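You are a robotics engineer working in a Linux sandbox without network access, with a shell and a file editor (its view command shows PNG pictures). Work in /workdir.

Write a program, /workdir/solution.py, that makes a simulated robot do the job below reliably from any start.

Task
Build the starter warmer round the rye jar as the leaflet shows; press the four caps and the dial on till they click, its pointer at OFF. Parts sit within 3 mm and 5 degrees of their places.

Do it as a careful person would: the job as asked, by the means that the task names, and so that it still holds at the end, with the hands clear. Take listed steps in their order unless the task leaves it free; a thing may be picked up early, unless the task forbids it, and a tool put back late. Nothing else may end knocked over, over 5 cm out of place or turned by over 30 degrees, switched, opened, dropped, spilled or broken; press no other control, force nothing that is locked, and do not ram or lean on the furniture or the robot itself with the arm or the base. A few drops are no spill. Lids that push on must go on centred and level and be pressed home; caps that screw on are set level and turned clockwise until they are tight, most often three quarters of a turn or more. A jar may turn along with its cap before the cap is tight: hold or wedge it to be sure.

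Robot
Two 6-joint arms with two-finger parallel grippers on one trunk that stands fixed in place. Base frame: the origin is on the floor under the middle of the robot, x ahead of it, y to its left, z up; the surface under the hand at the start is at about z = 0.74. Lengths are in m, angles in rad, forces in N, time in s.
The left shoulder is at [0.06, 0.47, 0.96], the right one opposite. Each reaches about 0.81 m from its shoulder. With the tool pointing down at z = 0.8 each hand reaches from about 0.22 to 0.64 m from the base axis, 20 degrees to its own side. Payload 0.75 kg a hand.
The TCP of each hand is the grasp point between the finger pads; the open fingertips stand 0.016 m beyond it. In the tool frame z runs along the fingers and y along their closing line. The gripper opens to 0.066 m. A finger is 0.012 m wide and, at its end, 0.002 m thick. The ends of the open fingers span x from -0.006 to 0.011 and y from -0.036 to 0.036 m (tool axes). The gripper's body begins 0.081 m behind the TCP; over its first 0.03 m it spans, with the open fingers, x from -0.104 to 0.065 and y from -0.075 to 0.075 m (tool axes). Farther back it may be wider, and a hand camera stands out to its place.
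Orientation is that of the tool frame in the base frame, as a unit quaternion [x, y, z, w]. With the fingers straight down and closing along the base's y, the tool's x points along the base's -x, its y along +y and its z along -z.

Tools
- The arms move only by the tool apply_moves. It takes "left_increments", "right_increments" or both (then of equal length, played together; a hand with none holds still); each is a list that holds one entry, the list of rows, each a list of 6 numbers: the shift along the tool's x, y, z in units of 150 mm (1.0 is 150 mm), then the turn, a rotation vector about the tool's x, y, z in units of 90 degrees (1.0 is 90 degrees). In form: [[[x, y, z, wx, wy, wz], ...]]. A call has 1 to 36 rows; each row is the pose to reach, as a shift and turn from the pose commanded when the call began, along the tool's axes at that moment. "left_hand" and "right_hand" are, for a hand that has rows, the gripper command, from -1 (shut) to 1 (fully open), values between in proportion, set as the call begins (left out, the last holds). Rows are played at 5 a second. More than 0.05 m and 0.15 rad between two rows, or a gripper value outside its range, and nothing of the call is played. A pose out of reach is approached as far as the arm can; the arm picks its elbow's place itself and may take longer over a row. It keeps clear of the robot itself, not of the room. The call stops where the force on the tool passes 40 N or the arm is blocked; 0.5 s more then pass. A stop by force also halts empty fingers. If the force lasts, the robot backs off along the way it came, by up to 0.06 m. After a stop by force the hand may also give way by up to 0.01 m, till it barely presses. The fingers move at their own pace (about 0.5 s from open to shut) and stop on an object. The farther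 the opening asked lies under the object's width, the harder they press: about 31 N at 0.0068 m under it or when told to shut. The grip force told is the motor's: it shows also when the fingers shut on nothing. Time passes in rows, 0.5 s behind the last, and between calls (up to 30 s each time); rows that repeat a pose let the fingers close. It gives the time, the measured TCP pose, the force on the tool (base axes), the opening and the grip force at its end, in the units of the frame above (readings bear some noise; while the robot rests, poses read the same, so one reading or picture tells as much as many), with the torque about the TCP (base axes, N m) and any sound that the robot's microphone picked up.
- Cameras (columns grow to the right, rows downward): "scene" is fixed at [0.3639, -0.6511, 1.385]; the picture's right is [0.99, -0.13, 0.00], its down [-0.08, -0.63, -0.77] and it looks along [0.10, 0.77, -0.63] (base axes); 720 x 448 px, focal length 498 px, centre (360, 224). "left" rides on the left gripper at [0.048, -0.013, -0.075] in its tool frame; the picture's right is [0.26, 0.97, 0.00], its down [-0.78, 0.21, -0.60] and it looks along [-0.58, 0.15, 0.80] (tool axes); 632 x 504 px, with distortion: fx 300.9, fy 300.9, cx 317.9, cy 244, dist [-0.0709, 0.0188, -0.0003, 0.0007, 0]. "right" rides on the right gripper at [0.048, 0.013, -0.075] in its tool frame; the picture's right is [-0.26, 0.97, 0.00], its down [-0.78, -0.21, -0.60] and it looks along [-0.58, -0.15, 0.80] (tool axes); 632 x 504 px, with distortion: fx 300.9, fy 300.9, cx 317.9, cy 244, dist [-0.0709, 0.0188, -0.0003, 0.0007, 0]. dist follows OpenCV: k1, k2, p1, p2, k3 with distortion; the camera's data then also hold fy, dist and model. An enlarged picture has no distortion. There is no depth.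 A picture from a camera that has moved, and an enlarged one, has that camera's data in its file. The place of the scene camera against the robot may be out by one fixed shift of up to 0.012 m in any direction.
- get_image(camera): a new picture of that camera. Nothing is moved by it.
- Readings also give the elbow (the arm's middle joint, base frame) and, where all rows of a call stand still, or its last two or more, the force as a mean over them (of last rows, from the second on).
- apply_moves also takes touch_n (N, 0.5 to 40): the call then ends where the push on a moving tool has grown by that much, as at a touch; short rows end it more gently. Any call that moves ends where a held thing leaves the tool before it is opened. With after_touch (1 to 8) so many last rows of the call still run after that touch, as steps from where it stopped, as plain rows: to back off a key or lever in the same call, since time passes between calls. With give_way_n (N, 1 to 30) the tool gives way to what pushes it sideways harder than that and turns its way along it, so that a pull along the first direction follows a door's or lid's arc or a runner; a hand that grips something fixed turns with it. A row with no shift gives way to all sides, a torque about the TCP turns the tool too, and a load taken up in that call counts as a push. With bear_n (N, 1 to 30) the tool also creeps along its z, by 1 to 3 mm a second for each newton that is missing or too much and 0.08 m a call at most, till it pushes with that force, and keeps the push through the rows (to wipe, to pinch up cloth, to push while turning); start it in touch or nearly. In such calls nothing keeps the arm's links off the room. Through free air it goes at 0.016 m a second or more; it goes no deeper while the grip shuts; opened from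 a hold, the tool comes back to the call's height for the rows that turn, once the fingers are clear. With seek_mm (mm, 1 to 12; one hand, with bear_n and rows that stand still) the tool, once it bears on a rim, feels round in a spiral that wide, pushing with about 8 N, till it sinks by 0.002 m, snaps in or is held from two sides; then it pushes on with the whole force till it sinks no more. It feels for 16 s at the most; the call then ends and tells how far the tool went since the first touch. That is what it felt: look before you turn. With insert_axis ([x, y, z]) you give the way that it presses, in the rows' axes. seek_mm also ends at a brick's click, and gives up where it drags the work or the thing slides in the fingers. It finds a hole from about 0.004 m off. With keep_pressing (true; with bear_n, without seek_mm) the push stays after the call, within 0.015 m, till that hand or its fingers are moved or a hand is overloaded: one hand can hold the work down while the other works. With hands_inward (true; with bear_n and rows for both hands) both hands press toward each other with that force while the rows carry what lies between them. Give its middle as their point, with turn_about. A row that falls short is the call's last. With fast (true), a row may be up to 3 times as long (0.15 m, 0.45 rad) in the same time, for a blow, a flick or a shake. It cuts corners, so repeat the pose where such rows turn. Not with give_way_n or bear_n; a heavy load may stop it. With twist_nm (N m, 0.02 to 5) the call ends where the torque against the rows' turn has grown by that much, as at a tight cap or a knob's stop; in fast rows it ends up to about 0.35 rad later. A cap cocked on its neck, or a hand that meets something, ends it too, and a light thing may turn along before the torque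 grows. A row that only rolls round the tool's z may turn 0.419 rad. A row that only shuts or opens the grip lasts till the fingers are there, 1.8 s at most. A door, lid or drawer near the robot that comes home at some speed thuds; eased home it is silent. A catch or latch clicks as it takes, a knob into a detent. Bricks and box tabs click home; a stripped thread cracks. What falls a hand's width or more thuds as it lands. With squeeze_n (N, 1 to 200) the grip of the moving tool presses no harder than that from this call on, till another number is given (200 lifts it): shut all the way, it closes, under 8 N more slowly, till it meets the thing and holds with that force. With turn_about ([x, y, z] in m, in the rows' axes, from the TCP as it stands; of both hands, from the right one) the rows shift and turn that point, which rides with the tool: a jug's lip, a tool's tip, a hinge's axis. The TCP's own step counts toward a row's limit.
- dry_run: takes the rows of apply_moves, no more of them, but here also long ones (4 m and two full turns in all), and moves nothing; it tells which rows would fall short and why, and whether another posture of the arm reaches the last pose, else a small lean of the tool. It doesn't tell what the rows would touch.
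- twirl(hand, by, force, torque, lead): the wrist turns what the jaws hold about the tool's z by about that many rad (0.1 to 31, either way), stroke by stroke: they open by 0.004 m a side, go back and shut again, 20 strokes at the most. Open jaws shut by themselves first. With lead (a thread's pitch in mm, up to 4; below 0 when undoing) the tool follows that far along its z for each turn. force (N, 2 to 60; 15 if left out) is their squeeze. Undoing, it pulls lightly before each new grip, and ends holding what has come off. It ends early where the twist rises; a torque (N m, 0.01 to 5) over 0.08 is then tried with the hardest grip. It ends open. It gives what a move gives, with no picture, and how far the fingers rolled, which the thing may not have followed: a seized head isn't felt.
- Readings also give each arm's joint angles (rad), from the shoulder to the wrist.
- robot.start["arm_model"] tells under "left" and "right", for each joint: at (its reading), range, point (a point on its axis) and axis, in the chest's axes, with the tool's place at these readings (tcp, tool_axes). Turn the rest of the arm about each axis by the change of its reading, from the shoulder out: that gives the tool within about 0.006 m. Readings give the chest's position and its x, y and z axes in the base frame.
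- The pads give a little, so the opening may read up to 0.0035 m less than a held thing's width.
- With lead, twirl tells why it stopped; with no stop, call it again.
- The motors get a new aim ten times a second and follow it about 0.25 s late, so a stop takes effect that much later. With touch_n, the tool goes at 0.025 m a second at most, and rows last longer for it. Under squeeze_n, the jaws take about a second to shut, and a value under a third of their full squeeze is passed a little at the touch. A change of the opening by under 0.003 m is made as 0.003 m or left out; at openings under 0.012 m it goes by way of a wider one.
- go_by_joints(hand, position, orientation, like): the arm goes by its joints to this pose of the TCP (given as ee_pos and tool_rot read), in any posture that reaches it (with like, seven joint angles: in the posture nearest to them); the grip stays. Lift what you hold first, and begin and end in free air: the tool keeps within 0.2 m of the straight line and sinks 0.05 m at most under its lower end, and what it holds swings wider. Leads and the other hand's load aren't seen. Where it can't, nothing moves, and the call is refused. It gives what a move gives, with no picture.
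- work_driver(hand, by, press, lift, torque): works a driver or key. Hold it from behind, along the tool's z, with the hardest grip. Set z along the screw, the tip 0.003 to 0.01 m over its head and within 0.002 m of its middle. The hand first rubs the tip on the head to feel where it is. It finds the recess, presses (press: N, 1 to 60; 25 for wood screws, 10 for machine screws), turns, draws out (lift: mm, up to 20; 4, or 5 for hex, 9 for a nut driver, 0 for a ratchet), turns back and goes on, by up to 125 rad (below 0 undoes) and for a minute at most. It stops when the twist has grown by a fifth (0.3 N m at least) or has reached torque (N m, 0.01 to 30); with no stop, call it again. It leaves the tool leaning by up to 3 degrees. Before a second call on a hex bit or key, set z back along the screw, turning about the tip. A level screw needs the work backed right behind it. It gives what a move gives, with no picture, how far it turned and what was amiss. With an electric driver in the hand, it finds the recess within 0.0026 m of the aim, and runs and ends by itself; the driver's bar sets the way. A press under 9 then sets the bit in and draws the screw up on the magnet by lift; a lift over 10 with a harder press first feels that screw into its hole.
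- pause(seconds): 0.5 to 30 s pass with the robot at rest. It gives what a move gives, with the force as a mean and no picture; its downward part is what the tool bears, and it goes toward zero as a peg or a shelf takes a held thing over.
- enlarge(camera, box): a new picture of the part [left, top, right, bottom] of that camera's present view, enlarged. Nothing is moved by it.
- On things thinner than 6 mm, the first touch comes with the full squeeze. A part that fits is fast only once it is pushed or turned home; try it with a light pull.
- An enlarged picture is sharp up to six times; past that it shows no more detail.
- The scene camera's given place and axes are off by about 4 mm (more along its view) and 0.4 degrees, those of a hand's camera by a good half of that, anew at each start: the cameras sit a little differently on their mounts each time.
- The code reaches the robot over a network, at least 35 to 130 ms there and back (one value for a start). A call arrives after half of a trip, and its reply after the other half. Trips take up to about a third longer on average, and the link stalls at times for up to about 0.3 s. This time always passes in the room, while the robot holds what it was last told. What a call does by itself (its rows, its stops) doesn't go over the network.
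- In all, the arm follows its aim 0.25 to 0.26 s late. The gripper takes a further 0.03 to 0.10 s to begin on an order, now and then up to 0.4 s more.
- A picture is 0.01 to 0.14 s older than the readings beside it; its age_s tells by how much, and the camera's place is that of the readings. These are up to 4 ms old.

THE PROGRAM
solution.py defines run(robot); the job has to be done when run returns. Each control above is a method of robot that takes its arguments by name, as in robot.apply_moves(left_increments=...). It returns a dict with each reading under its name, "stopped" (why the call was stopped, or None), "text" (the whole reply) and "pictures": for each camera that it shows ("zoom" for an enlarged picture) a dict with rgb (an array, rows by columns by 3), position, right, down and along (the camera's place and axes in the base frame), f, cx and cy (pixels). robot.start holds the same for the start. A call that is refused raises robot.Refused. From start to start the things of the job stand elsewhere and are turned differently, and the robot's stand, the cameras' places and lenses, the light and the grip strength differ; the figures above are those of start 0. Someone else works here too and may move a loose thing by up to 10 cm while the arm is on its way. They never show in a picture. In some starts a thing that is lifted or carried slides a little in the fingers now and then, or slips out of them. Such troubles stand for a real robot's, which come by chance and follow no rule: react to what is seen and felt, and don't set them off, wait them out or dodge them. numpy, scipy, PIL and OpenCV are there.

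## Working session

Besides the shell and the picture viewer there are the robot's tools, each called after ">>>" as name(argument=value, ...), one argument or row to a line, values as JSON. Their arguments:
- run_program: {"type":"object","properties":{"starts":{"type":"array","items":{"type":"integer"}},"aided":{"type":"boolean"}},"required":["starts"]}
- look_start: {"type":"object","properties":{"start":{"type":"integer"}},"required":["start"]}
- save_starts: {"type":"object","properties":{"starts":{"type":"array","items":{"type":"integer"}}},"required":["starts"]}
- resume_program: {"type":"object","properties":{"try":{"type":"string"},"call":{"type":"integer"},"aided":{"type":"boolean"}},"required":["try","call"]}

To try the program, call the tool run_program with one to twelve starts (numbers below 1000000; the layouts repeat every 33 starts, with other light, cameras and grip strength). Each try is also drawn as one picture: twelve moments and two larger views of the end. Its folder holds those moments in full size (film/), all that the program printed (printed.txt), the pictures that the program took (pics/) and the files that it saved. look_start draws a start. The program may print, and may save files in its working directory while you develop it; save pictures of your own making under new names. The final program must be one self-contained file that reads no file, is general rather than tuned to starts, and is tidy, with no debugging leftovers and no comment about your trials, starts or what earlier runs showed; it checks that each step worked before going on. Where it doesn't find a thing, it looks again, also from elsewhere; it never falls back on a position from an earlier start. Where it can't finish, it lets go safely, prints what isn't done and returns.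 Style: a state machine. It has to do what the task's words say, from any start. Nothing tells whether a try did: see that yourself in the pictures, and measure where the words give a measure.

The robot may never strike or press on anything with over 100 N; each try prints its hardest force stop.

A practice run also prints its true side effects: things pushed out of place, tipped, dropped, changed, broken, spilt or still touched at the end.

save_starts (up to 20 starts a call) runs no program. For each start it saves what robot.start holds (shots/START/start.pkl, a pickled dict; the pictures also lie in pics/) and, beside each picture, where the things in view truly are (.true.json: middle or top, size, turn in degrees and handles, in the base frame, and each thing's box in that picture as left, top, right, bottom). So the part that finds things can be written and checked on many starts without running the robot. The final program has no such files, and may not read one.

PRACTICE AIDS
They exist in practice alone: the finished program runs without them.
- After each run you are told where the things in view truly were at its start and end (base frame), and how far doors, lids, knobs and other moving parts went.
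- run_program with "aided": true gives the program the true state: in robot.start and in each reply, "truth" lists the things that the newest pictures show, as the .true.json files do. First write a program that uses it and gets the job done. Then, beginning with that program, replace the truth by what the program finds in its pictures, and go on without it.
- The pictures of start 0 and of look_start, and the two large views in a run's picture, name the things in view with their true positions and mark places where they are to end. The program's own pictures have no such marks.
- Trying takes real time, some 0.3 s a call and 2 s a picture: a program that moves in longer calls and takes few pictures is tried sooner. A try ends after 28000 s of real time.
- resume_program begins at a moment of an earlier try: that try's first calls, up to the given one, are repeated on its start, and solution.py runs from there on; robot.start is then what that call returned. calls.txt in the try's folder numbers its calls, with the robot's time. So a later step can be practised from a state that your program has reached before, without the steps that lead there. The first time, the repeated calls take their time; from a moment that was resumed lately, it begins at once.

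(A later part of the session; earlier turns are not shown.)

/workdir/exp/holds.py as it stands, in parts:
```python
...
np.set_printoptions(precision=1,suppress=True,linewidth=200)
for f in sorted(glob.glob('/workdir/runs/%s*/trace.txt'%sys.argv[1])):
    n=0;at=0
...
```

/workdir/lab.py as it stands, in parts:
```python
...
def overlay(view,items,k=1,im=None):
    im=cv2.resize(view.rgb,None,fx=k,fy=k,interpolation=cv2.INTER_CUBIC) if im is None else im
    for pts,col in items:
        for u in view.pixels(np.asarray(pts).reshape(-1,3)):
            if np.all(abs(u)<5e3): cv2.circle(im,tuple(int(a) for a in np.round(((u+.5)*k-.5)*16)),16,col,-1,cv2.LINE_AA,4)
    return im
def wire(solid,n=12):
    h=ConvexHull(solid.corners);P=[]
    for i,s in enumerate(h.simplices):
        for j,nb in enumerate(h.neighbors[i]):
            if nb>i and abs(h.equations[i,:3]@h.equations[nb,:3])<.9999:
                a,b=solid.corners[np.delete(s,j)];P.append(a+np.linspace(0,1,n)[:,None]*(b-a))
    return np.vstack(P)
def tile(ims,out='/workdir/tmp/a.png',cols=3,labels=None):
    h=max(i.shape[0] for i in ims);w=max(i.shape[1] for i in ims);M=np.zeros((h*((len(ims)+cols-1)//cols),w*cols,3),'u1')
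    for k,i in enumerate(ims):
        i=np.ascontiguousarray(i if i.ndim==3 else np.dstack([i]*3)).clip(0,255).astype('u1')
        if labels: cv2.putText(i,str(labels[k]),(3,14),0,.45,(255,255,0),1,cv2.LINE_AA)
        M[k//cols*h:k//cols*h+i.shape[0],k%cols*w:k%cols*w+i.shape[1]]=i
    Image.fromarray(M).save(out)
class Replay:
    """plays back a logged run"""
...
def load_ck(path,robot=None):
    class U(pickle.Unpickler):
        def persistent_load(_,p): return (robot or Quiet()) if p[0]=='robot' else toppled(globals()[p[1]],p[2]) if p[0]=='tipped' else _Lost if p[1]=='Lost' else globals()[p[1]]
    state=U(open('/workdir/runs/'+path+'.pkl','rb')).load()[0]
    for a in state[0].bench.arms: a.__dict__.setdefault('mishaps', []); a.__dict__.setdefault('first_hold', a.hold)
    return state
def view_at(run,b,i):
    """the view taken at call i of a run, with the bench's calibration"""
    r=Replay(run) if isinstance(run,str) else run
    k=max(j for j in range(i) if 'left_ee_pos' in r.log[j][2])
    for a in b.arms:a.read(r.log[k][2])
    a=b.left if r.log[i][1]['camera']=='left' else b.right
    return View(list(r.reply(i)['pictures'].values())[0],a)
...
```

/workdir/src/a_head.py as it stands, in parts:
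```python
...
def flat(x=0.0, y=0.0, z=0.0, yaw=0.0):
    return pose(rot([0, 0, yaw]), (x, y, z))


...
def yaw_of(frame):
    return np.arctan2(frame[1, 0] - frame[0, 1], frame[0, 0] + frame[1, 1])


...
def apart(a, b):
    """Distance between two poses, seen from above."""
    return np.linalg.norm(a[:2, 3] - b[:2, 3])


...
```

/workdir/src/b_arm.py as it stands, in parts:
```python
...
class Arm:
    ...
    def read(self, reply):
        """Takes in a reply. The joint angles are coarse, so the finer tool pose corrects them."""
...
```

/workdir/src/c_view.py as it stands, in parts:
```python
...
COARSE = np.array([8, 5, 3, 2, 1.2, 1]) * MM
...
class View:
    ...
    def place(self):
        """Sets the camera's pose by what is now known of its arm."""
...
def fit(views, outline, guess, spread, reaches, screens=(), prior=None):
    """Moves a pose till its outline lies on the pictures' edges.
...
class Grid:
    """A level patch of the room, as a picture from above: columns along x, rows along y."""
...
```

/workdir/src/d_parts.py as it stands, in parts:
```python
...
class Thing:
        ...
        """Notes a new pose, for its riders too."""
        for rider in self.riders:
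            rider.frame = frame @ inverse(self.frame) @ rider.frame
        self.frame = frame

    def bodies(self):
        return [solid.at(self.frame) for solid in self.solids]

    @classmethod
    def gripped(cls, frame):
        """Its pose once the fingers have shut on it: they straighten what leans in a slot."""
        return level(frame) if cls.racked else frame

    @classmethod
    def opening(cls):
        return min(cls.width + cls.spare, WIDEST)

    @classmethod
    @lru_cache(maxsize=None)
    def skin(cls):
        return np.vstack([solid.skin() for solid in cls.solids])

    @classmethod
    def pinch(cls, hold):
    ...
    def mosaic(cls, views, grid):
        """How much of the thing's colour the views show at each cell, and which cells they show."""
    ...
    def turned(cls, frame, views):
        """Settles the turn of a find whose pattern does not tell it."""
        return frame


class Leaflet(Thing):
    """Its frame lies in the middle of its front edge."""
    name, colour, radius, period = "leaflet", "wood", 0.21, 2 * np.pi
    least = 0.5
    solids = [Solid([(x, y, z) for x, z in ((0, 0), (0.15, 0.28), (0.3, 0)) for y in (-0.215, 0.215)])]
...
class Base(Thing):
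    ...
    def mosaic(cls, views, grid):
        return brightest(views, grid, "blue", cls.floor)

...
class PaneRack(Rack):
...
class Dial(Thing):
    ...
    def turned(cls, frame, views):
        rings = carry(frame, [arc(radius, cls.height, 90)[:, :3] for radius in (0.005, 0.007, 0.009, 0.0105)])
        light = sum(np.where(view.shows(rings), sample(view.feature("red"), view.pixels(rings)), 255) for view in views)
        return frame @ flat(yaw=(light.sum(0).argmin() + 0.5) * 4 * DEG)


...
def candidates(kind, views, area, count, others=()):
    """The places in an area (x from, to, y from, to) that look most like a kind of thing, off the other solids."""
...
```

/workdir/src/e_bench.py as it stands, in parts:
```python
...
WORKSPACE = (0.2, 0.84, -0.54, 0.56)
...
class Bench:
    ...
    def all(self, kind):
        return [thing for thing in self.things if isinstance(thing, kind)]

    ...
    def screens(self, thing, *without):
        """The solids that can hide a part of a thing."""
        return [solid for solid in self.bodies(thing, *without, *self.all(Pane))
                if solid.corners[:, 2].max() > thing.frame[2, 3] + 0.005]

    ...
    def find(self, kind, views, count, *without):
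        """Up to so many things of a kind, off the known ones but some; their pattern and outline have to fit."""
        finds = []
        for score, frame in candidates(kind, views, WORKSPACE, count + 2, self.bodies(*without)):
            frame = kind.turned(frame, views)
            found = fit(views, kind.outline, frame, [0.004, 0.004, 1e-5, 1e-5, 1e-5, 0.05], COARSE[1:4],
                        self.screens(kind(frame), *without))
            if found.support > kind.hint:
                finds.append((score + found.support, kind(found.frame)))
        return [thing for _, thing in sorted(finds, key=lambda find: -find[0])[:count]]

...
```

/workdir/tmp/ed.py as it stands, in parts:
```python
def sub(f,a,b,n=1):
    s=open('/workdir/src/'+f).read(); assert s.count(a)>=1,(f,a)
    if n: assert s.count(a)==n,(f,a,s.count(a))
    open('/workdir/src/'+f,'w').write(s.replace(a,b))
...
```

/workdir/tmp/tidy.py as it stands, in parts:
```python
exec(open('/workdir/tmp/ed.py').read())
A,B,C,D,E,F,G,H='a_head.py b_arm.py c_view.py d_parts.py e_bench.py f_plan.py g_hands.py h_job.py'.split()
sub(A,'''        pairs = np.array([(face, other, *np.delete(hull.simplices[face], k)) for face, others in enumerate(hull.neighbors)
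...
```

```bash
cd /workdir && cat lab.py | tail -n +21; cat tmp/v9.py; for s in 55 59 61 64; do echo == $s; grep -n -A28 "pick jar" runs/048_start$s/trace.txt | grep -E "pick|check|hold|base|reseat|Setb|grip" | cut -c1-150; done
```

```text
    for k,i in enumerate(ims):
        i=np.ascontiguousarray(i if i.ndim==3 else np.dstack([i]*3)).clip(0,255).astype('u1')
        if labels: cv2.putText(i,str(labels[k]),(3,14),0,.45,(255,255,0),1,cv2.LINE_AA)
        M[k//cols*h:k//cols*h+i.shape[0],k%cols*w:k%cols*w+i.shape[1]]=i
    Image.fromarray(M).save(out)
class Replay:
    """plays back a logged run"""
    class Refused(Exception): pass
    def __init__(s,run):
        s.dir=f'/workdir/runs/{run}';s.log=pickle.load(open(s.dir+'/log.pkl','rb'));s.i=0
        files=sorted((f for f in _g.glob(s.dir+'/pics/*.png') if '/000_' not in f),key=lambda f:int(f.split('/')[-1].split('_')[0]))
        s.files={}
        idx=[i for i,l in enumerate(s.log) if i and l[2].get('pictures')]
        for i,f in zip(idx[::-1],files[::-1]): s.files[i]=f
        s.start=s.reply(0);s.truth=s.start.get('truth')
    def reply(s,i):
        r=dict(s.log[i][2])
        if 'refused' in r: raise s.Refused(r['refused'])
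        r['pictures']={c:dict(p,rgb=np.array(Image.open(s.files[i] if i else f'{s.dir}/pics/000_{c}.png').convert('RGB'))) for c,p in r['pictures'].items() if i or _g.glob(f'{s.dir}/pics/000_{c}.png')}
        return r
    def __getattr__(s,name):
        if name.startswith('_'): raise AttributeError(name)
        def call(**k):
            s.i+=1
            if s.i>=len(s.log) or s.log[s.i][0]!=name: raise EOFError(f'replay ends at {s.i}: {name}')
            return s.reply(s.i)
        return call
def truth(start):
    seen={}
    for c in('scene','left','right'):
        for t in json.load(open(f'/workdir/shots/{start}/pics/000_{c}.true.json'))['things']: seen[(t['name'],tuple(t['centre']))]=t
    return list(seen.values())
class Shot:
    def __init__(s,n): s.start=pickle.load(open(f'/workdir/shots/{n}/start.pkl','rb'))
def load_cal(run):
    r=Replay(run);c=pickle.load(open(r.dir+'/cal.pkl','rb'));b=Bench(r);b.base=Base(c['base'])
    if 'errors' not in c:
        b.sightings=[(b.left if s[0]=='left' else b.right,)+s[1:] for s in c['sight']];b.base[2,3]=BASE_TOP
        for a in b.arms:a.correct(np.r_[c['cal'][a.name][0],np.zeros(11)])
        b.calibrate();m=b.calibrate();print(run,np.sqrt((m**2).mean(1)).round(1),carry(b.base,[0,-.0285,0])-[t for t in c['truth'] if t['name']=='warmer base'][0]['centre'])
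        c['errors']=[a.errors for a in b.arms];c['base']=b.base;pickle.dump(c,open(r.dir+'/cal.pkl','wb'))
    for a,e in zip(b.arms,c['errors']):a.correct(e)
    return r,b,c
def views_of(r,b):
    """all hand views of a replay with their log index"""
    out=[]
    for i,l in enumerate(r.log):
        if 'left_ee_pos' in l[2]:
            for a in b.arms:a.read(l[2])
        elif l[0] in('get_image','enlarge') and l[1]['camera']!='scene':
            a=b.left if l[1]['camera']=='left' else b.right
            v=View(list(r.reply(i)['pictures'].values())[0],a);v.index=i;v.zoom=l[0]=='enlarge';out.append(v)
    return out
STARTS=(0,1,2,4,5,7,9,13,15,16,18,19)
def rectify(v,F,half,size=440,step=5,gamma=1,label=''):
    res=2*half/size;s=(np.arange(size)-size/2+.5)*res;X,Y=np.meshgrid(s,-s)
    im=sample(v.rgb,v.pixels(carry(F,np.stack([X,Y,0*X],-1))));im=(255*(im/255)**gamma).astype('u1');o=im.copy()
    for m in range(-int(half*1e3/step)*step,int(half*1e3)+1,step):
        u=int(round(size/2+m*1e-3/res-.5));cv2.line(o,(u,0),(u,size),(255,0,0));cv2.line(o,(0,size-1-u),(size,size-1-u),(255,0,0))
        cv2.putText(im,str(m),(u-6,size-3),0,.35,(0,0,255));cv2.putText(im,str(m),(0,size-u+3),0,.35,(0,0,255))
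    im=cv2.addWeighted(im,.7,o,.3,0);cv2.putText(im,label,(30,14),0,.45,(255,255,0),1,cv2.LINE_AA);return im
def upright(v,c):
    d=unit((np.array(c)-v.eye)*[1,1,0]);return pose(np.stack([np.cross(d,UP),UP,-d],1),c)

class _Lost(Lost):
    def __init__(s,*a): Exception.__init__(s,*a)
class Quiet:
    def note(s,*a): print('  ',*[np.round(x,1) if isinstance(x,(np.ndarray,np.floating)) else x for x in a])
def load_ck(path,robot=None):
    class U(pickle.Unpickler):
        def persistent_load(_,p): return (robot or Quiet()) if p[0]=='robot' else toppled(globals()[p[1]],p[2]) if p[0]=='tipped' else _Lost if p[1]=='Lost' else globals()[p[1]]
    state=U(open('/workdir/runs/'+path+'.pkl','rb')).load()[0]
    for a in state[0].bench.arms: a.__dict__.setdefault('mishaps', []); a.__dict__.setdefault('first_hold', a.hold)
    return state
def view_at(run,b,i):
    """the view taken at call i of a run, with the bench's calibration"""
    r=Replay(run) if isinstance(run,str) else run
    k=max(j for j in range(i) if 'left_ee_pos' in r.log[j][2])
    for a in b.arms:a.read(r.log[k][2])
    a=b.left if r.log[i][1]['camera']=='left' else b.right
    return View(list(r.reply(i)['pictures'].values())[0],a)
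def shots(run,lo,hi):
    r=Replay(run);return [(i,r.log[i][0][0],r.files[i].split('/')[-1][:3]) for i in range(lo,min(hi,len(r.log))) if i in r.files]
def drawn(view,outline,frame,reach=.0012,screens=(),k=1):
    m=measure(view,outline,frame,reach,screens);im=overlay(view,[(carry(frame,m[:,:3]),(255,0,0))],k)
    for r in m:
        if r[7]>5: cv2.circle(im,tuple(int(a) for a in np.round(((r[3:5]+.5)*k-.5)*16)),16,(0,255,0),-1,cv2.LINE_AA,4)
    return im

class _A: pass
def prep(v):
    if isinstance(v.rgb,str): v.rgb=np.array(Image.open(v.rgb).convert('RGB'))
    a=_A();a.wood=v.arm_wood;v.arm=a;return v
def sights(kind): return pickle.load(open('/workdir/tmp/sights_%s.pkl'%kind,'rb'))

def load_search(d):
    """rebuild the view and arguments of a recorded search (exp/rp.py)"""
    v=object.__new__(View);v.__dict__.update({k:x for k,x in d['view'].items() if k not in('wood','fingers')})
    v.fingers=[Solid(c) for c in d['view']['fingers']];v.features={};v.arm=_A();v.arm.wood=d['view']['wood']
    v.rgb=np.array(Image.open(d['file']).convert('RGB'));rows=d['rows']
    return v,(lambda eye:rows),d['guess'],d['spread'],[Solid(c) for c in d['screens']]
def all_searches(pat=''):
    return [d for f in sorted(_g.glob(f'/workdir/tmp/S_{pat}*.pkl')) for d in pickle.load(open(f,'rb'))]
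class Refused(Exception): pass
exec(open('/workdir/lab.py').read())
ims=[];L=[];R={}
for a in sys.argv[1:]:
    run,i=a.split(':');r=R.setdefault(run,None) or Replay(run);R[run]=r
    i=max(k for k in r.files if k<=int(i))
    ims.append(cv2.resize(np.array(Image.open(r.files[i]).convert('RGB')),(440,352),interpolation=cv2.INTER_AREA));L.append(run[-7:]+':%d'%i)
tile(ims,cols=4,labels=L)
== 55
88:pick jar left tilt 35 cost 2.7 [0.613 0.064] -> [0.492 0.156] 45
92-   grip [-0.3  0.4  0.2  0.9 -1.8  4.7] 52.699999999999996
93-   hold [ 0.1  0.3 -0.4  2.2 -6.4 -7.9] 0.98 40
95:pick jar left tilt -0 cost 0.0 [0.492 0.156] -> [0.353 0.046] -28
100-   grip [-0.6  0.3 -0.3  4.3 -5.3  2.6] 52.900000000000006
101-   hold [-0.1  0.1 -0.1 -4.4 -6.9 -1. ] 0.72 28
102-   base [-0.3  0.1  0.2  0.1 -0.1 -0.9] 0.92 83 0
104-   hold [-0.   0.2  0.2 -6.2 -9.1 -0.7] 0.72 28
105-   base [ 0.2  0.  -0.1 -0.1 -0.  -0.5] 0.94 89 0
107-   base [-0.3 -0.2 -0.3 -0.5 -0.1 -0.3] 0.93 117 0
108-   check [-1.7  1.5  0.8  0.7  0.   0. ] 0.76 41
109-Setback: the jar does not sit right.
113-reseat jar left tilt -0 cost 0.0 [0.352 0.048] -> [0.353 0.046] 0
117-   grip [-0.2  0.4  0.5  6.   3.   7.3] 52.400000000000006
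118-   hold [ 0.3 -0.  -0.2 -2.7  2.9 -1.6] 0.78 31
119-   base [ 0.1 -0.1 -0.3 -0.3 -0.2 -0.1] 0.92 83 0
121-   hold [-0.  -0.  -0.  -1.8  0.4 -1.4] 0.79 31
122-   base [ 0.3  0.2 -0.2  0.  -0.2 -0.2] 0.9 81 0
== 59
79:pick jar left tilt 35 cost 3.2 [0.646 0.089] -> [0.456 0.028] 30
83-   grip [ 0.7 -0.1  1.6 -3.4  1.8 -2.3] 52.900000000000006
84-   hold [-0.1 -0.2 -0.2  2.1 -1.5 -6.5] 1.0 41
86:pick jar left tilt 10 cost 0.5 [0.457 0.028] -> [0.343 0.063] -2
91-   grip [ 0.9 -0.4  1.5  2.2 -0.8 12. ] 53.0
92-   hold [-0.2 -0.1 -0.5 -1.5 -3.7  0.3] 0.98 41
93-   base [ 0.3  0.  -0.1  0.   0.1  0.1] 0.93 88 0
95-   hold [-0.1 -0.1  0.2 -3.3 -6.5  1.5] 0.95 40
96-   base [-0.4 -0.  -0.2 -0.   0.2 -0.2] 0.89 83 0
98-   base [ 0.3  0.1 -0.2 -0.4 -0.3 -0. ] 0.9 108 0
99-   check [-2.4  1.3 -0.3  1.2  0.   0. ] 0.89 48
100-Setback: the jar does not sit right.
104-reseat jar left tilt -0 cost 0.0 [0.341 0.065] -> [0.343 0.063] -25
108-   grip [-1.2  0.7  0.5  7.1 -8.9 -3.2] 52.5
109-   hold [-0.1 -0.2 -0.1 -4.5 -9.4  1.8] 0.8 32
110-   base [-0.1  0.  -0.  -0.3 -0.  -0.1] 0.88 77 0
112-   hold [-0.  -0.2  0.  -4.1  2.9  1.4] 0.8 32
113-   base [-0.1 -0.1 -0.1 -0.1 -0.   0.7] 0.85 74 0
== 61
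97:pick jar right tilt 15 cost 1.7 [ 0.526 -0.282] -> [0.352 0.077] 67
101-   grip [-0.2 -0.3  0.3  1.9 -3.1 -4.7] 52.400000000000006
102-   hold [-0.1 -0.4 -0.1 -2.5 -2.4  2.1] 1.0 41
103-   base [-0.   0.1 -0.3 -0.   0.   0.6] 0.85 56 0
104-   hold [-0.  -0.4  0.1 -1.6 -1.9  1.9] 1.0 41
105-   base [ 0.4  0.2 -0.2  0.1  0.3 -0.9] 0.87 59 0
107-   hold [-0.1 -0.4  0.1 -5.3 -0.   1.8] 1.0 41
108-   base [ 0.1  0.2 -0.   0.2  0.   0.6] 0.83 57 0
110-   base [-0.2 -0.2 -0.2 -0.  -0.   0.8] 0.81 62 0
111-   check [-1.4 -2.2 -0.2  1.2  0.   0. ] 0.89 48
112-Setback: the jar does not sit right.
116-reseat jar left tilt -0 cost 0.0 [0.351 0.075] -> [0.352 0.077] 2
120-   grip [ 0.4  0.1 -0.   1.1 -1.4  4.1] 53.0
121-   hold [ 0.  -0.2 -0.3 -0.1 -8.2  1.1] 0.8 33
122-   base [-0.1 -0.3 -0.1 -0.1 -0.  -0.9] 0.9 82 0
124-   hold [-0.  -0.2  0.1 -1.7 -2.7  1.2] 0.82 32
125-   base [-0.1  0.  -0.1  0.   0.1 -0.5] 0.88 84 0
== 64
127:pick jar right tilt 10 cost 0.5 [ 0.491 -0.299] -> [0.352 0.031] 38
131-   grip [ 0.2  0.1  1.8  0.8 -0.1  1.6] 53.1
132-   hold [-0.1  0.1 -0.  -0.1 -7.3  0.4] 0.98 42
133-   base [ 0.4  0.8 -0.3  0.3  0.3 -0.9] 0.85 56 0
135-   hold [-0.   0.1  0.1 -0.5 -0.8  0.6] 0.95 41
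136-   base [ 0.  -0.3 -0.2  0.3  0.4  0.3] 0.87 54 0
138-   base [-0.3  0.  -0.7  0.1  0.3  0.2] 0.85 63 0
139-   check [-0.8 -0.7 -0.7  0.9  0.   0. ] 0.83 45
141-pick post left tilt -15 cost 1.5 [0.506 0.35 ] -> [ 0.395 -0.024] 82
147-   grip [ -0.3   0.3  -0.    5.3 -17.5   1.4] 15.2
148-   hold [ 0.1 -0.4 -0.2 -3.7  7.   8.5] 1.0 24
149-   base [ 0.  -0.4  0.7 -0.5  0.   1.1] 0.94 126 0
151-   hold [ 0.2 -0.4 -0.  -3.1  4.1  8.4] 1.0 24
152-   base [ 0.2  0.3  0.5 -0.5 -0.1 -0.5] 0.95 127 0
155-   base [-0.1 -0.2  0.3 -1.5  0.1 -0.3] 0.84 134 0
```

```bash
cd /workdir && ls runs/048_start62 | grep -v ck_; ls runs/048_start62/film | head -20; sed -n 525,540p runs/048_start62/calls.txt | cut -c1-200; for s in 55 59 61 64; do echo == $s; awk '/pick jar/{f=1} /pick post/{f=0} f' runs/048_start$s/trace.txt | cut -c1-330 | tail -n +2 | grep -B3 -A1 -E "check" ; done
```

```text
calls.txt
film
film.png
log.pkl
pics
printed.txt
solution.py
trace.txt
00_0s.png
01_30s.png
02_58s.png
03_96s.png
04_120s.png
05_186s.png
06_244s.png
07_304s.png
08_378s.png
09_523s.png
10_652s.png
11_770s.png
525 757.6 s apply_moves
526 758.4 s apply_moves
527 759.2 s apply_moves
528 760.0 s apply_moves
529 760.8 s apply_moves
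530 761.5 s apply_moves
531 762.3 s apply_moves
532 763.1 s apply_moves
533 763.9 s apply_moves
534 764.0 s enlarge
535 765.5 s apply_moves
536 767.1 s apply_moves
537 770.3 s apply_moves
== 55
   base [ 0.2  0.  -0.1 -0.1 -0.  -0.5] 0.94 89 0
   glide 0.1,-1.3,7/0 -0.6,-0.1,4/-0 0.5,0.1,4/-1 0.2,0.3,3/1 0.3,0.2,2/-0 0.5,-0.3,2/-0 -0.5,0.8,-0/2
   base [-0.3 -0.2 -0.3 -0.5 -0.1 -0.3] 0.93 117 0
   check [-1.7  1.5  0.8  0.7  0.   0. ] 0.76 41
Setback: the jar does not sit right.
--
   base [ 0.1  0.1 -0.2 -0.3 -0.1 -0.3] 0.91 79 0
   glide 0.6,-1.5,6/-1 -0.3,-0.2,6/-0 -0.5,0.2,5/-1 0.2,-0.5,4/0 0.2,-0.7,3/0 -0.4,-0.3,1/-0 -0.2,0.3,0/2
   base [-0.   0.1 -0.3 -0.7  0.3  0.4] 0.93 134 0
   check [-0.1  0.3 -0.2  0.6  0.   0. ] 0.74 40
@556 698s choose
== 59
   base [-0.4 -0.  -0.2 -0.   0.2 -0.2] 0.89 83 0
   glide 0.5,-0.5,5/0 0.2,-0.5,3/1 0.4,-0.9,2/1 0.1,-0.2,1/1 -0.5,0.4,0/-0
   base [ 0.3  0.1 -0.2 -0.4 -0.3 -0. ] 0.9 108 0
   check [-2.4  1.3 -0.3  1.2  0.   0. ] 0.89 48
Setback: the jar does not sit right.
--
   base [-0.1 -0.1 -0.1 -0.1 -0.   0.7] 0.85 74 0
   glide -0.5,0.8,7/1 0.6,-1.0,5/1 0.5,-1.0,5/-0 0.1,-0.5,4/0 -0.1,0.0,2/0 -0.1,-0.2,2/-0 -0.3,0.1,1/1 -0.2,0.0,0/0
   base [-0.1 -0.1 -0.2 -0.7 -0.2 -0. ] 0.88 110 0
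   check [-0.4  0.3 -0.6  0.6  0.   0. ] 0.78 42
@460 597s choose
== 61
   base [ 0.1  0.2 -0.   0.2  0.   0.6] 0.83 57 0
   glide -1.6,-1.3,6/-1 -1.1,0.0,7/-0 -0.8,0.3,7/-0 0.0,-0.4,-0/-3
   base [-0.2 -0.2 -0.2 -0.  -0.   0.8] 0.81 62 0
   check [-1.4 -2.2 -0.2  1.2  0.   0. ] 0.89 48
Setback: the jar does not sit right.
--
   base [-0.1  0.  -0.1  0.   0.1 -0.5] 0.88 84 0
   glide -1.4,0.9,4/-1 -1.7,1.0,3/-1 -1.5,1.0,3/0 -1.0,0.7,0/-1
   base [-0.1  0.2 -0.4 -0.1  0.2  0.1] 0.92 118 0
   check [-2.1  1.6 -0.5  0.4  0.   0. ] 0.76 41
Setback: the jar does not sit right.
--
   base [-0.2 -0.4  0.1  0.1  0.4  0.2] 0.93 75 0
   glide 0.3,1.0,6/-0 -0.0,1.6,4/-0 -0.1,1.6,4/-0 -0.2,1.5,4/-0 0.0,0.2,4/-0 0.3,-0.3,3/0 0.3,-0.1,2/-0 0.4,-0.7,2/0 0.5,-0.8,1/-0 0.4,-0.7,1/-1 0.2,-0.6,0/-1
   base [ 0.1  0.1 -0.3 -0.2  0.2 -1. ] 0.9 113 0
   check [-2.1 -0.4 -0.3  0.1  0.   0. ] 0.78 42
Setback: the jar does not sit right.
--
   base [-0.2 -0.3 -0.1  0.  -0.2  1.4] 0.93 82 0
   glide 0.6,0.8,6/-0 -0.3,0.3,5/1 -0.1,0.2,2/-0 -0.3,0.0,1/0 -0.2,0.0,0/0
   base [-0.  -0.1 -0.2 -0.5  0.2 -0.1] 0.93 127 0
   check [-0.2  0.  -0.6  1.2  0.   0. ] 0.74 40
@580 722s choose
== 64
   base [ 0.  -0.3 -0.2  0.3  0.4  0.3] 0.87 54 0
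   glide 0.5,-2.1,8/-1 0.9,-0.7,7/-0 0.7,0.7,5/0 0.9,1.0,5/0 0.6,0.2,3/-1 -0.3,0.3,3/-1 -0.7,-0.4,0/-0
   base [-0.3  0.  -0.7  0.1  0.3  0.2] 0.85 63 0
   check [-0.8 -0.7 -0.7  0.9  0.   0. ] 0.83 45
@602 791s choose
```

```bash
cd /workdir && cat > tmp/j5.py <<'EOF'
exec(open('/workdir/lab.py').read())
import re,os
for run in sorted(_g.glob('runs/048_*')+_g.glob('runs/042_*')):
    run=run[5:];T=open(f'runs/{run}/trace.txt').read().split('\n');log=pickle.load(open(f'runs/{run}/log.pkl','rb'))
    cur=None
    for i,l in enumerate(T):
        m=re.match(r'(pick|reseat) (\w+).* (left|right) tilt (-?\d+)',l)
        if m: cur=m
        if l.startswith('   check') and cur and cur[2]=='jar':
            n=int(next(re.match(r'@(\d+)',x)[1] for x in T[i:] if x.startswith('@')))
            arm=cur[3]
            k=max(j for j in range(n) if log[j][0]=='apply_moves' and log[j][1].get(arm+'_hand',-1)>0)
            P=lambda j:np.array(log[j][2][arm+'_ee_pos'])*1e3
            R=lambda j:Rotation.from_quat(log[j][2][arm+'_tool_rot'])
            ck=max((int(f.split('ck_')[1][:-4]) for f in _g.glob(f'runs/{run}/ck_*') if int(f.split('ck_')[1][:-4])<=n));b=load_ck(f'{run}/ck_{ck}')[0].bench
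            Rb=b.base.frame[:3,:3]
            print(run[4:],arm[0],cur[4],l.strip()[6:22],'| last',T[i-2].split()[-1],'| prev',(P(k-1)-P(k-2)).round(1),'open',((P(k)-P(k-1))@Rb).round(1),((R(k)*R(k-1).inv()).as_rotvec()*1e3).round(0),'F',log[k-1][2][arm+'_wrist_force'],'op',log[k][2][arm+'_opening'])
EOF
python3 tmp/j5.py 2>&1 | cut -c1-200
```

```text
start20 r 10 [ 1.3 -1.5 -0.3  | last -0.8,-0.9,-0/-0 | prev [-0.3 -1.6 -2.9] open [0.2 0.  0.5] [-1.  2.  0.] F [0.9, 1.1, -0.1] op 0.0658
start20 l -0 [-0.5 -0.8 -0.5  | last -0.5,0.2,0/-0 | prev [ 0.   0.1 -0.2] open [0.1 0.  0. ] [-1. -2. -2.] F [-0.8, -0.4, -0.3] op 0.0658
start21 l 15 [ 0.1  0.7 -0.1  | last -0.0,0.5,-0/2 | prev [ 0.1 -0.3 -0.9] open [-0.2 -0.7  0.3] [-5. -0.  2.] F [0.2, 1.6, 1.6] op 0.066
start22 l -0 [-0.8  1.2  0.   | last -0.1,1.2,-0/-1 | prev [ 0.3  0.2 -1.4] open [ 0.7 -0.8  0.2] [-4. -3.  0.] F [-3.3, 4.3, -0.8] op 0.0659
start23 l 10 [-0.1  0.4 -0.3  | last -0.1,0.1,0/0 | prev [ 0.1  0.  -1. ] open [-0.3 -0.2  0.1] [-0.  0.  3.] F [-1.5, -0.7, 0.3] op 0.066
start24 l 10 [ 0.2 -0.1 -0.7  | last -0.1,-0.2,0/1 | prev [ 0.5  0.4 -0.8] open [0.3 0.4 0.2] [ 4. -2.  0.] F [0.0, -0.7, 1.2] op 0.0657
start26 l 10 [ 0.7 -0.7  0.3  | last 0.8,-0.7,0/1 | prev [ 0.   0.  -0.5] open [ 0.4 -0.3  0.2] [-3. -3.  0.] F [0.9, -1.0, 0.9] op 0.0657
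start27 r 10 [-0.2 -0.7 -0.5  | last -0.3,-0.8,0/0 | prev [-1.  -1.4 -3.4] open [0.7 1.4 2.6] [ 3. -1.  0.] F [-0.9, -1.7, 0.1] op 0.0657
start28 r 15 [-0.4  0.5  0.1  | last -0.0,0.1,0/1 | prev [-0.1  0.2 -1.2] open [0.1 0.6 0.2] [ 3. -1.  0.] F [1.4, 3.6, 1.4] op 0.066
start29 l 15 [-0.2 -0.3 -0.2  | last 0.3,0.3,-0/2 | prev [ 0.3  0.  -2. ] open [-0.3 -0.1  0.5] [-2.  1. -0.] F [0.5, 0.0, 2.5] op 0.066
start30 l 15 [ 0.8 -0.2  0.1  | last 0.8,-0.3,0/1 | prev [ 0.1  0.  -1. ] open [-0.3  0.1 -0.2] [1. 2. 2.] F [1.3, -0.6, 0.9] op 0.0656
start32 l 10 [ 1.   0.3 -0.6  | last 0.2,-0.6,0/0 | prev [ 0.3 -1.4 -0.5] open [ 0.1 -0.5  0. ] [-1. -2.  3.] F [0.2, -0.9, 0.0] op 0.066
start53 r 10 [ 1.  -0.6 -0.1  | last -0.1,-0.8,0/-1 | prev [ 0.3  0.1 -0.6] open [-0.1 -0.   0.9] [2. 1. 0.] F [-3.3, -6.2, -1.2] op 0.066
start54 l 5 [-0.3 -0.3 -1.5  | last 0.1,-0.5,0/2 | prev [-0.7  0.6 -2.1] open [-0.2  0.2  0.1] [ 2. -1.  0.] F [1.7, -2.2, 1.5] op 0.0661
start55 l -0 [-1.7  1.5  0.8  | last -0.5,0.8,-0/2 | prev [-0.8  0.9 -1.9] open [-0.1  0.1  0.2] [ 3.  1. -0.] F [-1.2, 2.3, 1.8] op 0.066
start55 l -0 [-0.1  0.3 -0.2  | last -0.2,0.3,0/2 | prev [ 0.3  0.5 -1.1] open [ 0.6 -0.2  0. ] [-4. -0.  2.] F [-2.9, 2.0, 1.6] op 0.066
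start56 l 10 [-0.3  0.6 -0.9  | last 0.1,0.3,-0/0 | prev [ 0.   0.4 -1.4] open [0.6 0.7 0. ] [ 5. -3.  1.] F [-1.4, 2.2, 0.2] op 0.0658
start57 l -0 [-1.   0.8 -1.3  | last -0.1,-0.1,0/0 | prev [ 0.   0.  -1.4] open [ 0.1 -0.1  0. ] [0. 0. 0.] F [1.1, -2.2, 0.2] op 0.066
start58 r 10 [-0.5 -1.4 -0.6  | last 0.8,1.0,-0/6 | prev [ 0.2  0.3 -0.9] open [0.3 0.3 0.1] [-1.  2.  0.] F [2.5, 1.7, 6.3] op 0.0657
start59 l 10 [-2.4  1.3 -0.3  | last -0.5,0.4,0/-0 | prev [-0.7  0.6 -0.9] open [-0.4  0.1  0.1] [1. 2. 3.] F [1.7, -0.4, -0.4] op 0.066
start59 l -0 [-0.4  0.3 -0.6  | last -0.2,0.0,0/0 | prev [ 0.   0.  -0.5] open [ 0.1 -0.5 -0.8] [-4.  1.  2.] F [0.6, -0.9, 0.4] op 0.0656
start60 r 10 [-0.1 -0.5 -0.1  | last 0.3,-0.1,0/1 | prev [-0.8 -1.2 -1.7] open [0.3 0.8 0.3] [ 4. -2.  3.] F [-0.2, -1.1, 1.3] op 0.0658
start61 r 15 [-1.4 -2.2 -0.2  | last 0.0,-0.4,-0/-3 | prev [ 0.5 -0.6 -6.8] open [-0.   0.3  2. ] [0. 2. 3.] F [-3.6, -7.2, -3.0] op 0.066
start61 l -0 [-2.1  1.6 -0.5  | last -1.0,0.7,0/-1 | prev [ 0.2  0.  -2.6] open [-0.6  1.1  0.1] [ 4.  0. -0.] F [1.2, -1.1, -0.7] op 0.066
start61 l -0 [-2.1 -0.4 -0.3  | last 0.2,-0.6,0/-1 | prev [-0.1  0.  -0.6] open [-0.1  0.1  0. ] [ 2. -1. -0.] F [-1.4, 2.0, -0.6] op 0.0659
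start61 l -0 [-0.2  0.  -0.6  | last -0.2,0.0,0/0 | prev [ 0.1  0.  -0.9] open [0.  0.4 0.4] [3. 1. 3.] F [-0.1, 0.0, 0.1] op 0.066
start64 r 10 [-0.8 -0.7 -0.7  | last -0.7,-0.4,0/-0 | prev [-0.3 -0.3 -3. ] open [-0.3 -0.9  0.1] [-7.  3. -0.] F [-2.0, -4.4, -0.2] op 0.066
```

```bash
cd /workdir && cat > tmp/r6.py <<'EOF'
exec(open('/workdir/lab.py').read())
run=sys.argv[1];r=Replay(run)
ck=min(int(f.split('ck_')[1][:-4]) for f in _g.glob(f'runs/{run}/ck_*'));b=load_ck(f'{run}/ck_{ck}')[0].bench
idx=[i for i in range(ck+1) if r.log[i][0]=='get_image'][-9:]
views=[view_at(r,b,i) for i in idx]
for v in views:v.place()
rack=b.all(PaneRack)[0]
b.things=[t for t in b.things if isinstance(t,(Base,Leaflet,Lid,Frame,Jar))]
for score,frame in candidates(PaneRack,views,WORKSPACE,3,b.bodies()):
    f=fit(views,PaneRack.outline,frame,[0.004,0.004,1e-5,1e-5,1e-5,0.05],COARSE[1:4],b.screens(PaneRack(frame)))
    print(round(score,2),frame[:2,3],yaw_of(frame),f.support,f.count)
    for d in(-.045,.045):
        g=fit(views,PaneRack.outline,frame@flat(0,d),[0.004,0.004,1e-5,1e-5,1e-5,0.05],COARSE[1:4],b.screens(PaneRack(frame)));print('    ',g.frame[:2,3],g.support,g.count)
grid=Grid(*WORKSPACE,.00265);im,sh=PaneRack.mosaic(views,grid)
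tile([cv2.resize(im[::-1,::-1].T[::-1][::-1],None,fx=1.5,fy=1.5)]+[cv2.resize(overlay(v,[(wire(rack.bodies()[0]),(255,0,0))]),(440,352)) for v in views[:5]],cols=3)
EOF
python3 tmp/r6.py 048_start62
```

```text
0.46 [0.568 0.226] 1.658062789394613 0.2620545073375262 250
     [0.613 0.229] 0.37937743190661477 390
     [0.523 0.223] 0.1727810650887574 146
0.4 [0.351 0.321] 0.0 0.19528619528619529 116
     [0.352 0.277] 0.178060413354531 112
     [0.351 0.365] 0.12716763005780346 66
0.38 [0.356 0.075] 0.0 0.13147410358565736 99
     [0.355 0.029] 0.06258148631029987 48
     [0.355 0.12 ] 0.1151685393258427 82
```

View /workdir/tmp/a.png

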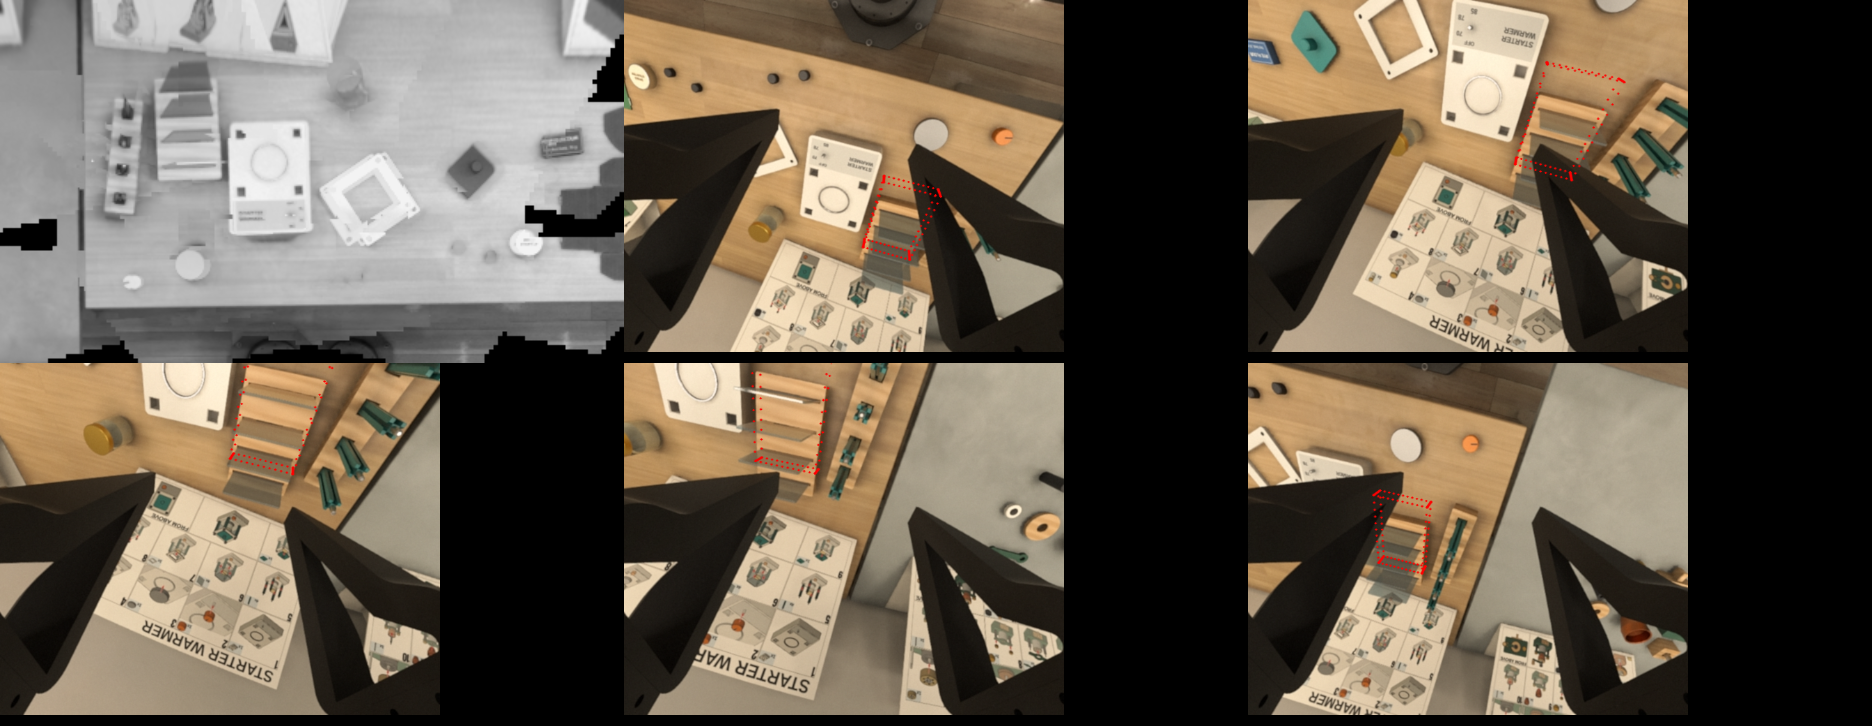

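```bash
cd /workdir && cat > tmp/e1.py <<'EOF'
exec(open('/workdir/tmp/ed.py').read())
A,B,C,D,E,F,G,H='a_head.py b_arm.py c_view.py d_parts.py e_bench.py f_plan.py g_hands.py h_job.py'.split()
sub(D,'''        """Settles the turn of a find whose pattern does not tell it."""
        return frame
''','''        """Settles the turn of a find whose pattern does not tell it."""
        return frame

    @classmethod
    def guesses(cls, frame, views):
        """The poses that a find of its pattern may stand for."""
        return [cls.turned(frame, views)]
''')
sub(D,'''    @classmethod
    def outline(cls, eye):
        (x, y), (wide, long), z''','''    @classmethod
    def guesses(cls, frame, views):
        """With one end hidden, the pattern may be found a slot off."""
        return [frame @ flat(y=slots * (cls.slots[1] - cls.slots[0])) for slots in (0, -1, 1)]

    @classmethod
    def outline(cls, eye):
        (x, y), (wide, long), z''')
sub(E,'''            frame = kind.turned(frame, views)
            found = fit(views, kind.outline, frame, [0.004, 0.004, 1e-5, 1e-5, 1e-5, 0.05], COARSE[1:4],
                        self.screens(kind(frame), *without))
''','''            fits = [fit(views, kind.outline, guess, [0.004, 0.004, 1e-5, 1e-5, 1e-5, 0.05], COARSE[1:4],
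                        self.screens(kind(guess), *without)) for guess in kind.guesses(frame, views)]
            found = max(fits, key=lambda found: found.count * found.support)
''')
EOF
python3 tmp/e1.py; cat > tmp/r7.py <<'EOF'
exec(open('/workdir/lab.py').read())
for run in sorted(sum((_g.glob('runs/%s*'%a) for a in sys.argv[1:]),[])):
    run=run[5:];r=Replay(run)
    ck=min(int(f.split('ck_')[1][:-4]) for f in _g.glob(f'runs/{run}/ck_*'));b=load_ck(f'{run}/ck_{ck}')[0].bench
    if not b.clutter: continue
    last=max(i for i in range(ck+1) if r.log[i][0]=='enlarge')
    views=[view_at(r,b,i) for i in range(last,ck+1) if r.log[i][0]=='get_image']
    old={k:b.all(k)[0] for k in(PaneRack,PostRack)}
    b.things=[t for t in b.things if isinstance(t,(Base,Leaflet,Lid,Frame,Jar))];out=[]
    for kind in old:
        C=candidates(kind,views,WORKSPACE,3,b.bodies());score,frame=min(C,key=lambda c:apart(c[1],old[kind].frame))
        F=[fit(views,kind.outline,g,[0.004,0.004,1e-5,1e-5,1e-5,0.05],COARSE[1:4],b.screens(kind(g))) for g in kind.guesses(frame,views)]
        m=[f.count*f.support for f in F];new=b.find(kind,views,1)[0]
        out.append('%.2f s%.2f alt %.2f d%.0f'%(score,F[0].support,max(m[1:])/m[0],apart(new.frame,old[kind].frame)*1e3));b.things.append(new)
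    print(run,' | '.join(out),flush=True)
EOF
(timeout 500 python3 tmp/r7.py 048_ 042_ > tmp/r7a.txt 2>&1 &); timeout 500 python3 tmp/r7.py 036_ 035_ > tmp/r7b.txt 2>&1; sleep 5; cat tmp/r7a.txt tmp/r7b.txt
```

```text
042_start20 0.74 s0.47 alt 0.43 d0 | 0.71 s0.62 alt 0.51 d0
042_start21 0.59 s0.44 alt 0.61 d0 | 0.58 s0.64 alt 0.62 d0
042_start22 0.66 s0.45 alt 0.41 d0 | 0.60 s0.59 alt 0.69 d0
042_start23 0.67 s0.41 alt 0.36 d0 | 0.68 s0.46 alt 0.62 d0
042_start24 0.54 s0.44 alt 0.46 d0 | 0.53 s0.58 alt 0.58 d0
042_start25 0.57 s0.42 alt 0.49 d0 | 0.71 s0.59 alt 0.64 d0
042_start26 0.69 s0.44 alt 0.50 d0 | 0.63 s0.63 alt 0.65 d0
042_start27 0.66 s0.38 alt 0.36 d0 | 0.62 s0.38 alt 0.62 d0
042_start28 0.68 s0.46 alt 0.33 d0 | 0.70 s0.61 alt 0.64 d0
042_start29 0.58 s0.32 alt 0.51 d0 | 0.69 s0.39 alt 0.62 d0
042_start30 0.73 s0.43 alt 0.37 d0 | 0.65 s0.61 alt 0.69 d0
042_start31 0.63 s0.46 alt 0.49 d0 | 0.69 s0.60 alt 0.68 d0
048_start32 0.59 s0.39 alt 0.47 d0 | 0.42 s0.54 alt 0.59 d0
048_start53 0.76 s0.41 alt 0.47 d0 | 0.69 s0.56 alt 0.61 d0
048_start54 0.62 s0.40 alt 0.49 d0 | 0.59 s0.55 alt 0.59 d0
048_start55 0.65 s0.42 alt 0.59 d0 | 0.61 s0.69 alt 0.68 d0
048_start56 0.66 s0.45 alt 0.50 d0 | 0.69 s0.56 alt 0.60 d0
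048_start57 0.57 s0.45 alt 0.51 d0 | 0.56 s0.54 alt 0.52 d0
048_start58 0.60 s0.39 alt 0.45 d0 | 0.70 s0.58 alt 0.64 d0
048_start59 0.69 s0.39 alt 0.51 d0 | 0.64 s0.60 alt 0.64 d0
048_start60 0.66 s0.35 alt 0.32 d0 | 0.63 s0.44 alt 0.38 d0
048_start61 0.53 s0.42 alt 0.27 d0 | 0.62 s0.57 alt 0.67 d0
035_start66 0.68 s0.49 alt 0.45 d0 | 0.75 s0.66 alt 0.67 d0
035_start67 0.62 s0.38 alt 0.53 d0 | 0.65 s0.53 alt 0.63 d0
035_start68 0.63 s0.33 alt 0.43 d0 | 0.62 s0.53 alt 0.62 d0
035_start69 0.71 s0.46 alt 0.58 d0 | 0.63 s0.57 alt 0.49 d0
035_start70 0.64 s0.47 alt 0.47 d0 | 0.72 s0.59 alt 0.81 d0
035_start71 0.57 s0.40 alt 0.43 d0 | 0.64 s0.46 alt 0.59 d0
035_start72 0.60 s0.33 alt 0.51 d0 | 0.59 s0.52 alt 0.64 d0
035_start73 0.63 s0.42 alt 0.57 d0 | 0.65 s0.61 alt 0.62 d0
035_start74 0.73 s0.44 alt 0.42 d0 | 0.59 s0.59 alt 0.52 d0
035_start75 0.48 s0.55 alt 0.46 d0 | 0.53 s0.56 alt 0.66 d0
035_start76 0.60 s0.40 alt 0.65 d0 | 0.53 s0.53 alt 0.60 d0
035_start85 0.65 s0.43 alt 0.37 d0 | 0.66 s0.43 alt 0.42 d0
036_start103 0.68 s0.43 alt 0.39 d0 | 0.67 s0.62 alt 0.66 d0
036_start105 0.55 s0.43 alt 0.47 d0 | 0.60 s0.65 alt 0.66 d0
036_start108 0.44 s0.49 alt 0.49 d0 | 0.51 s0.45 alt 0.48 d0
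036_start112 0.68 s0.42 alt 0.52 d0 | 0.54 s0.64 alt 0.60 d0
036_start78 0.60 s0.47 alt 0.43 d0 | 0.70 s0.60 alt 0.60 d0
036_start80 0.59 s0.52 alt 0.36 d0 | 0.64 s0.50 alt 0.39 d0
036_start81 0.63 s0.43 alt 0.57 d0 | 0.56 s0.48 alt 0.39 d0
036_start82 0.63 s0.34 alt 0.64 d0 | 0.64 s0.55 alt 0.68 d0
036_start83 0.66 s0.43 alt 0.30 d0 | 0.65 s0.36 alt 0.51 d0
036_start84 0.70 s0.43 alt 0.47 d0 | 0.52 s0.51 alt 0.59 d0
036_start99 0.70 s0.47 alt 0.44 d0 | 0.73 s0.61 alt 0.62 d0
```

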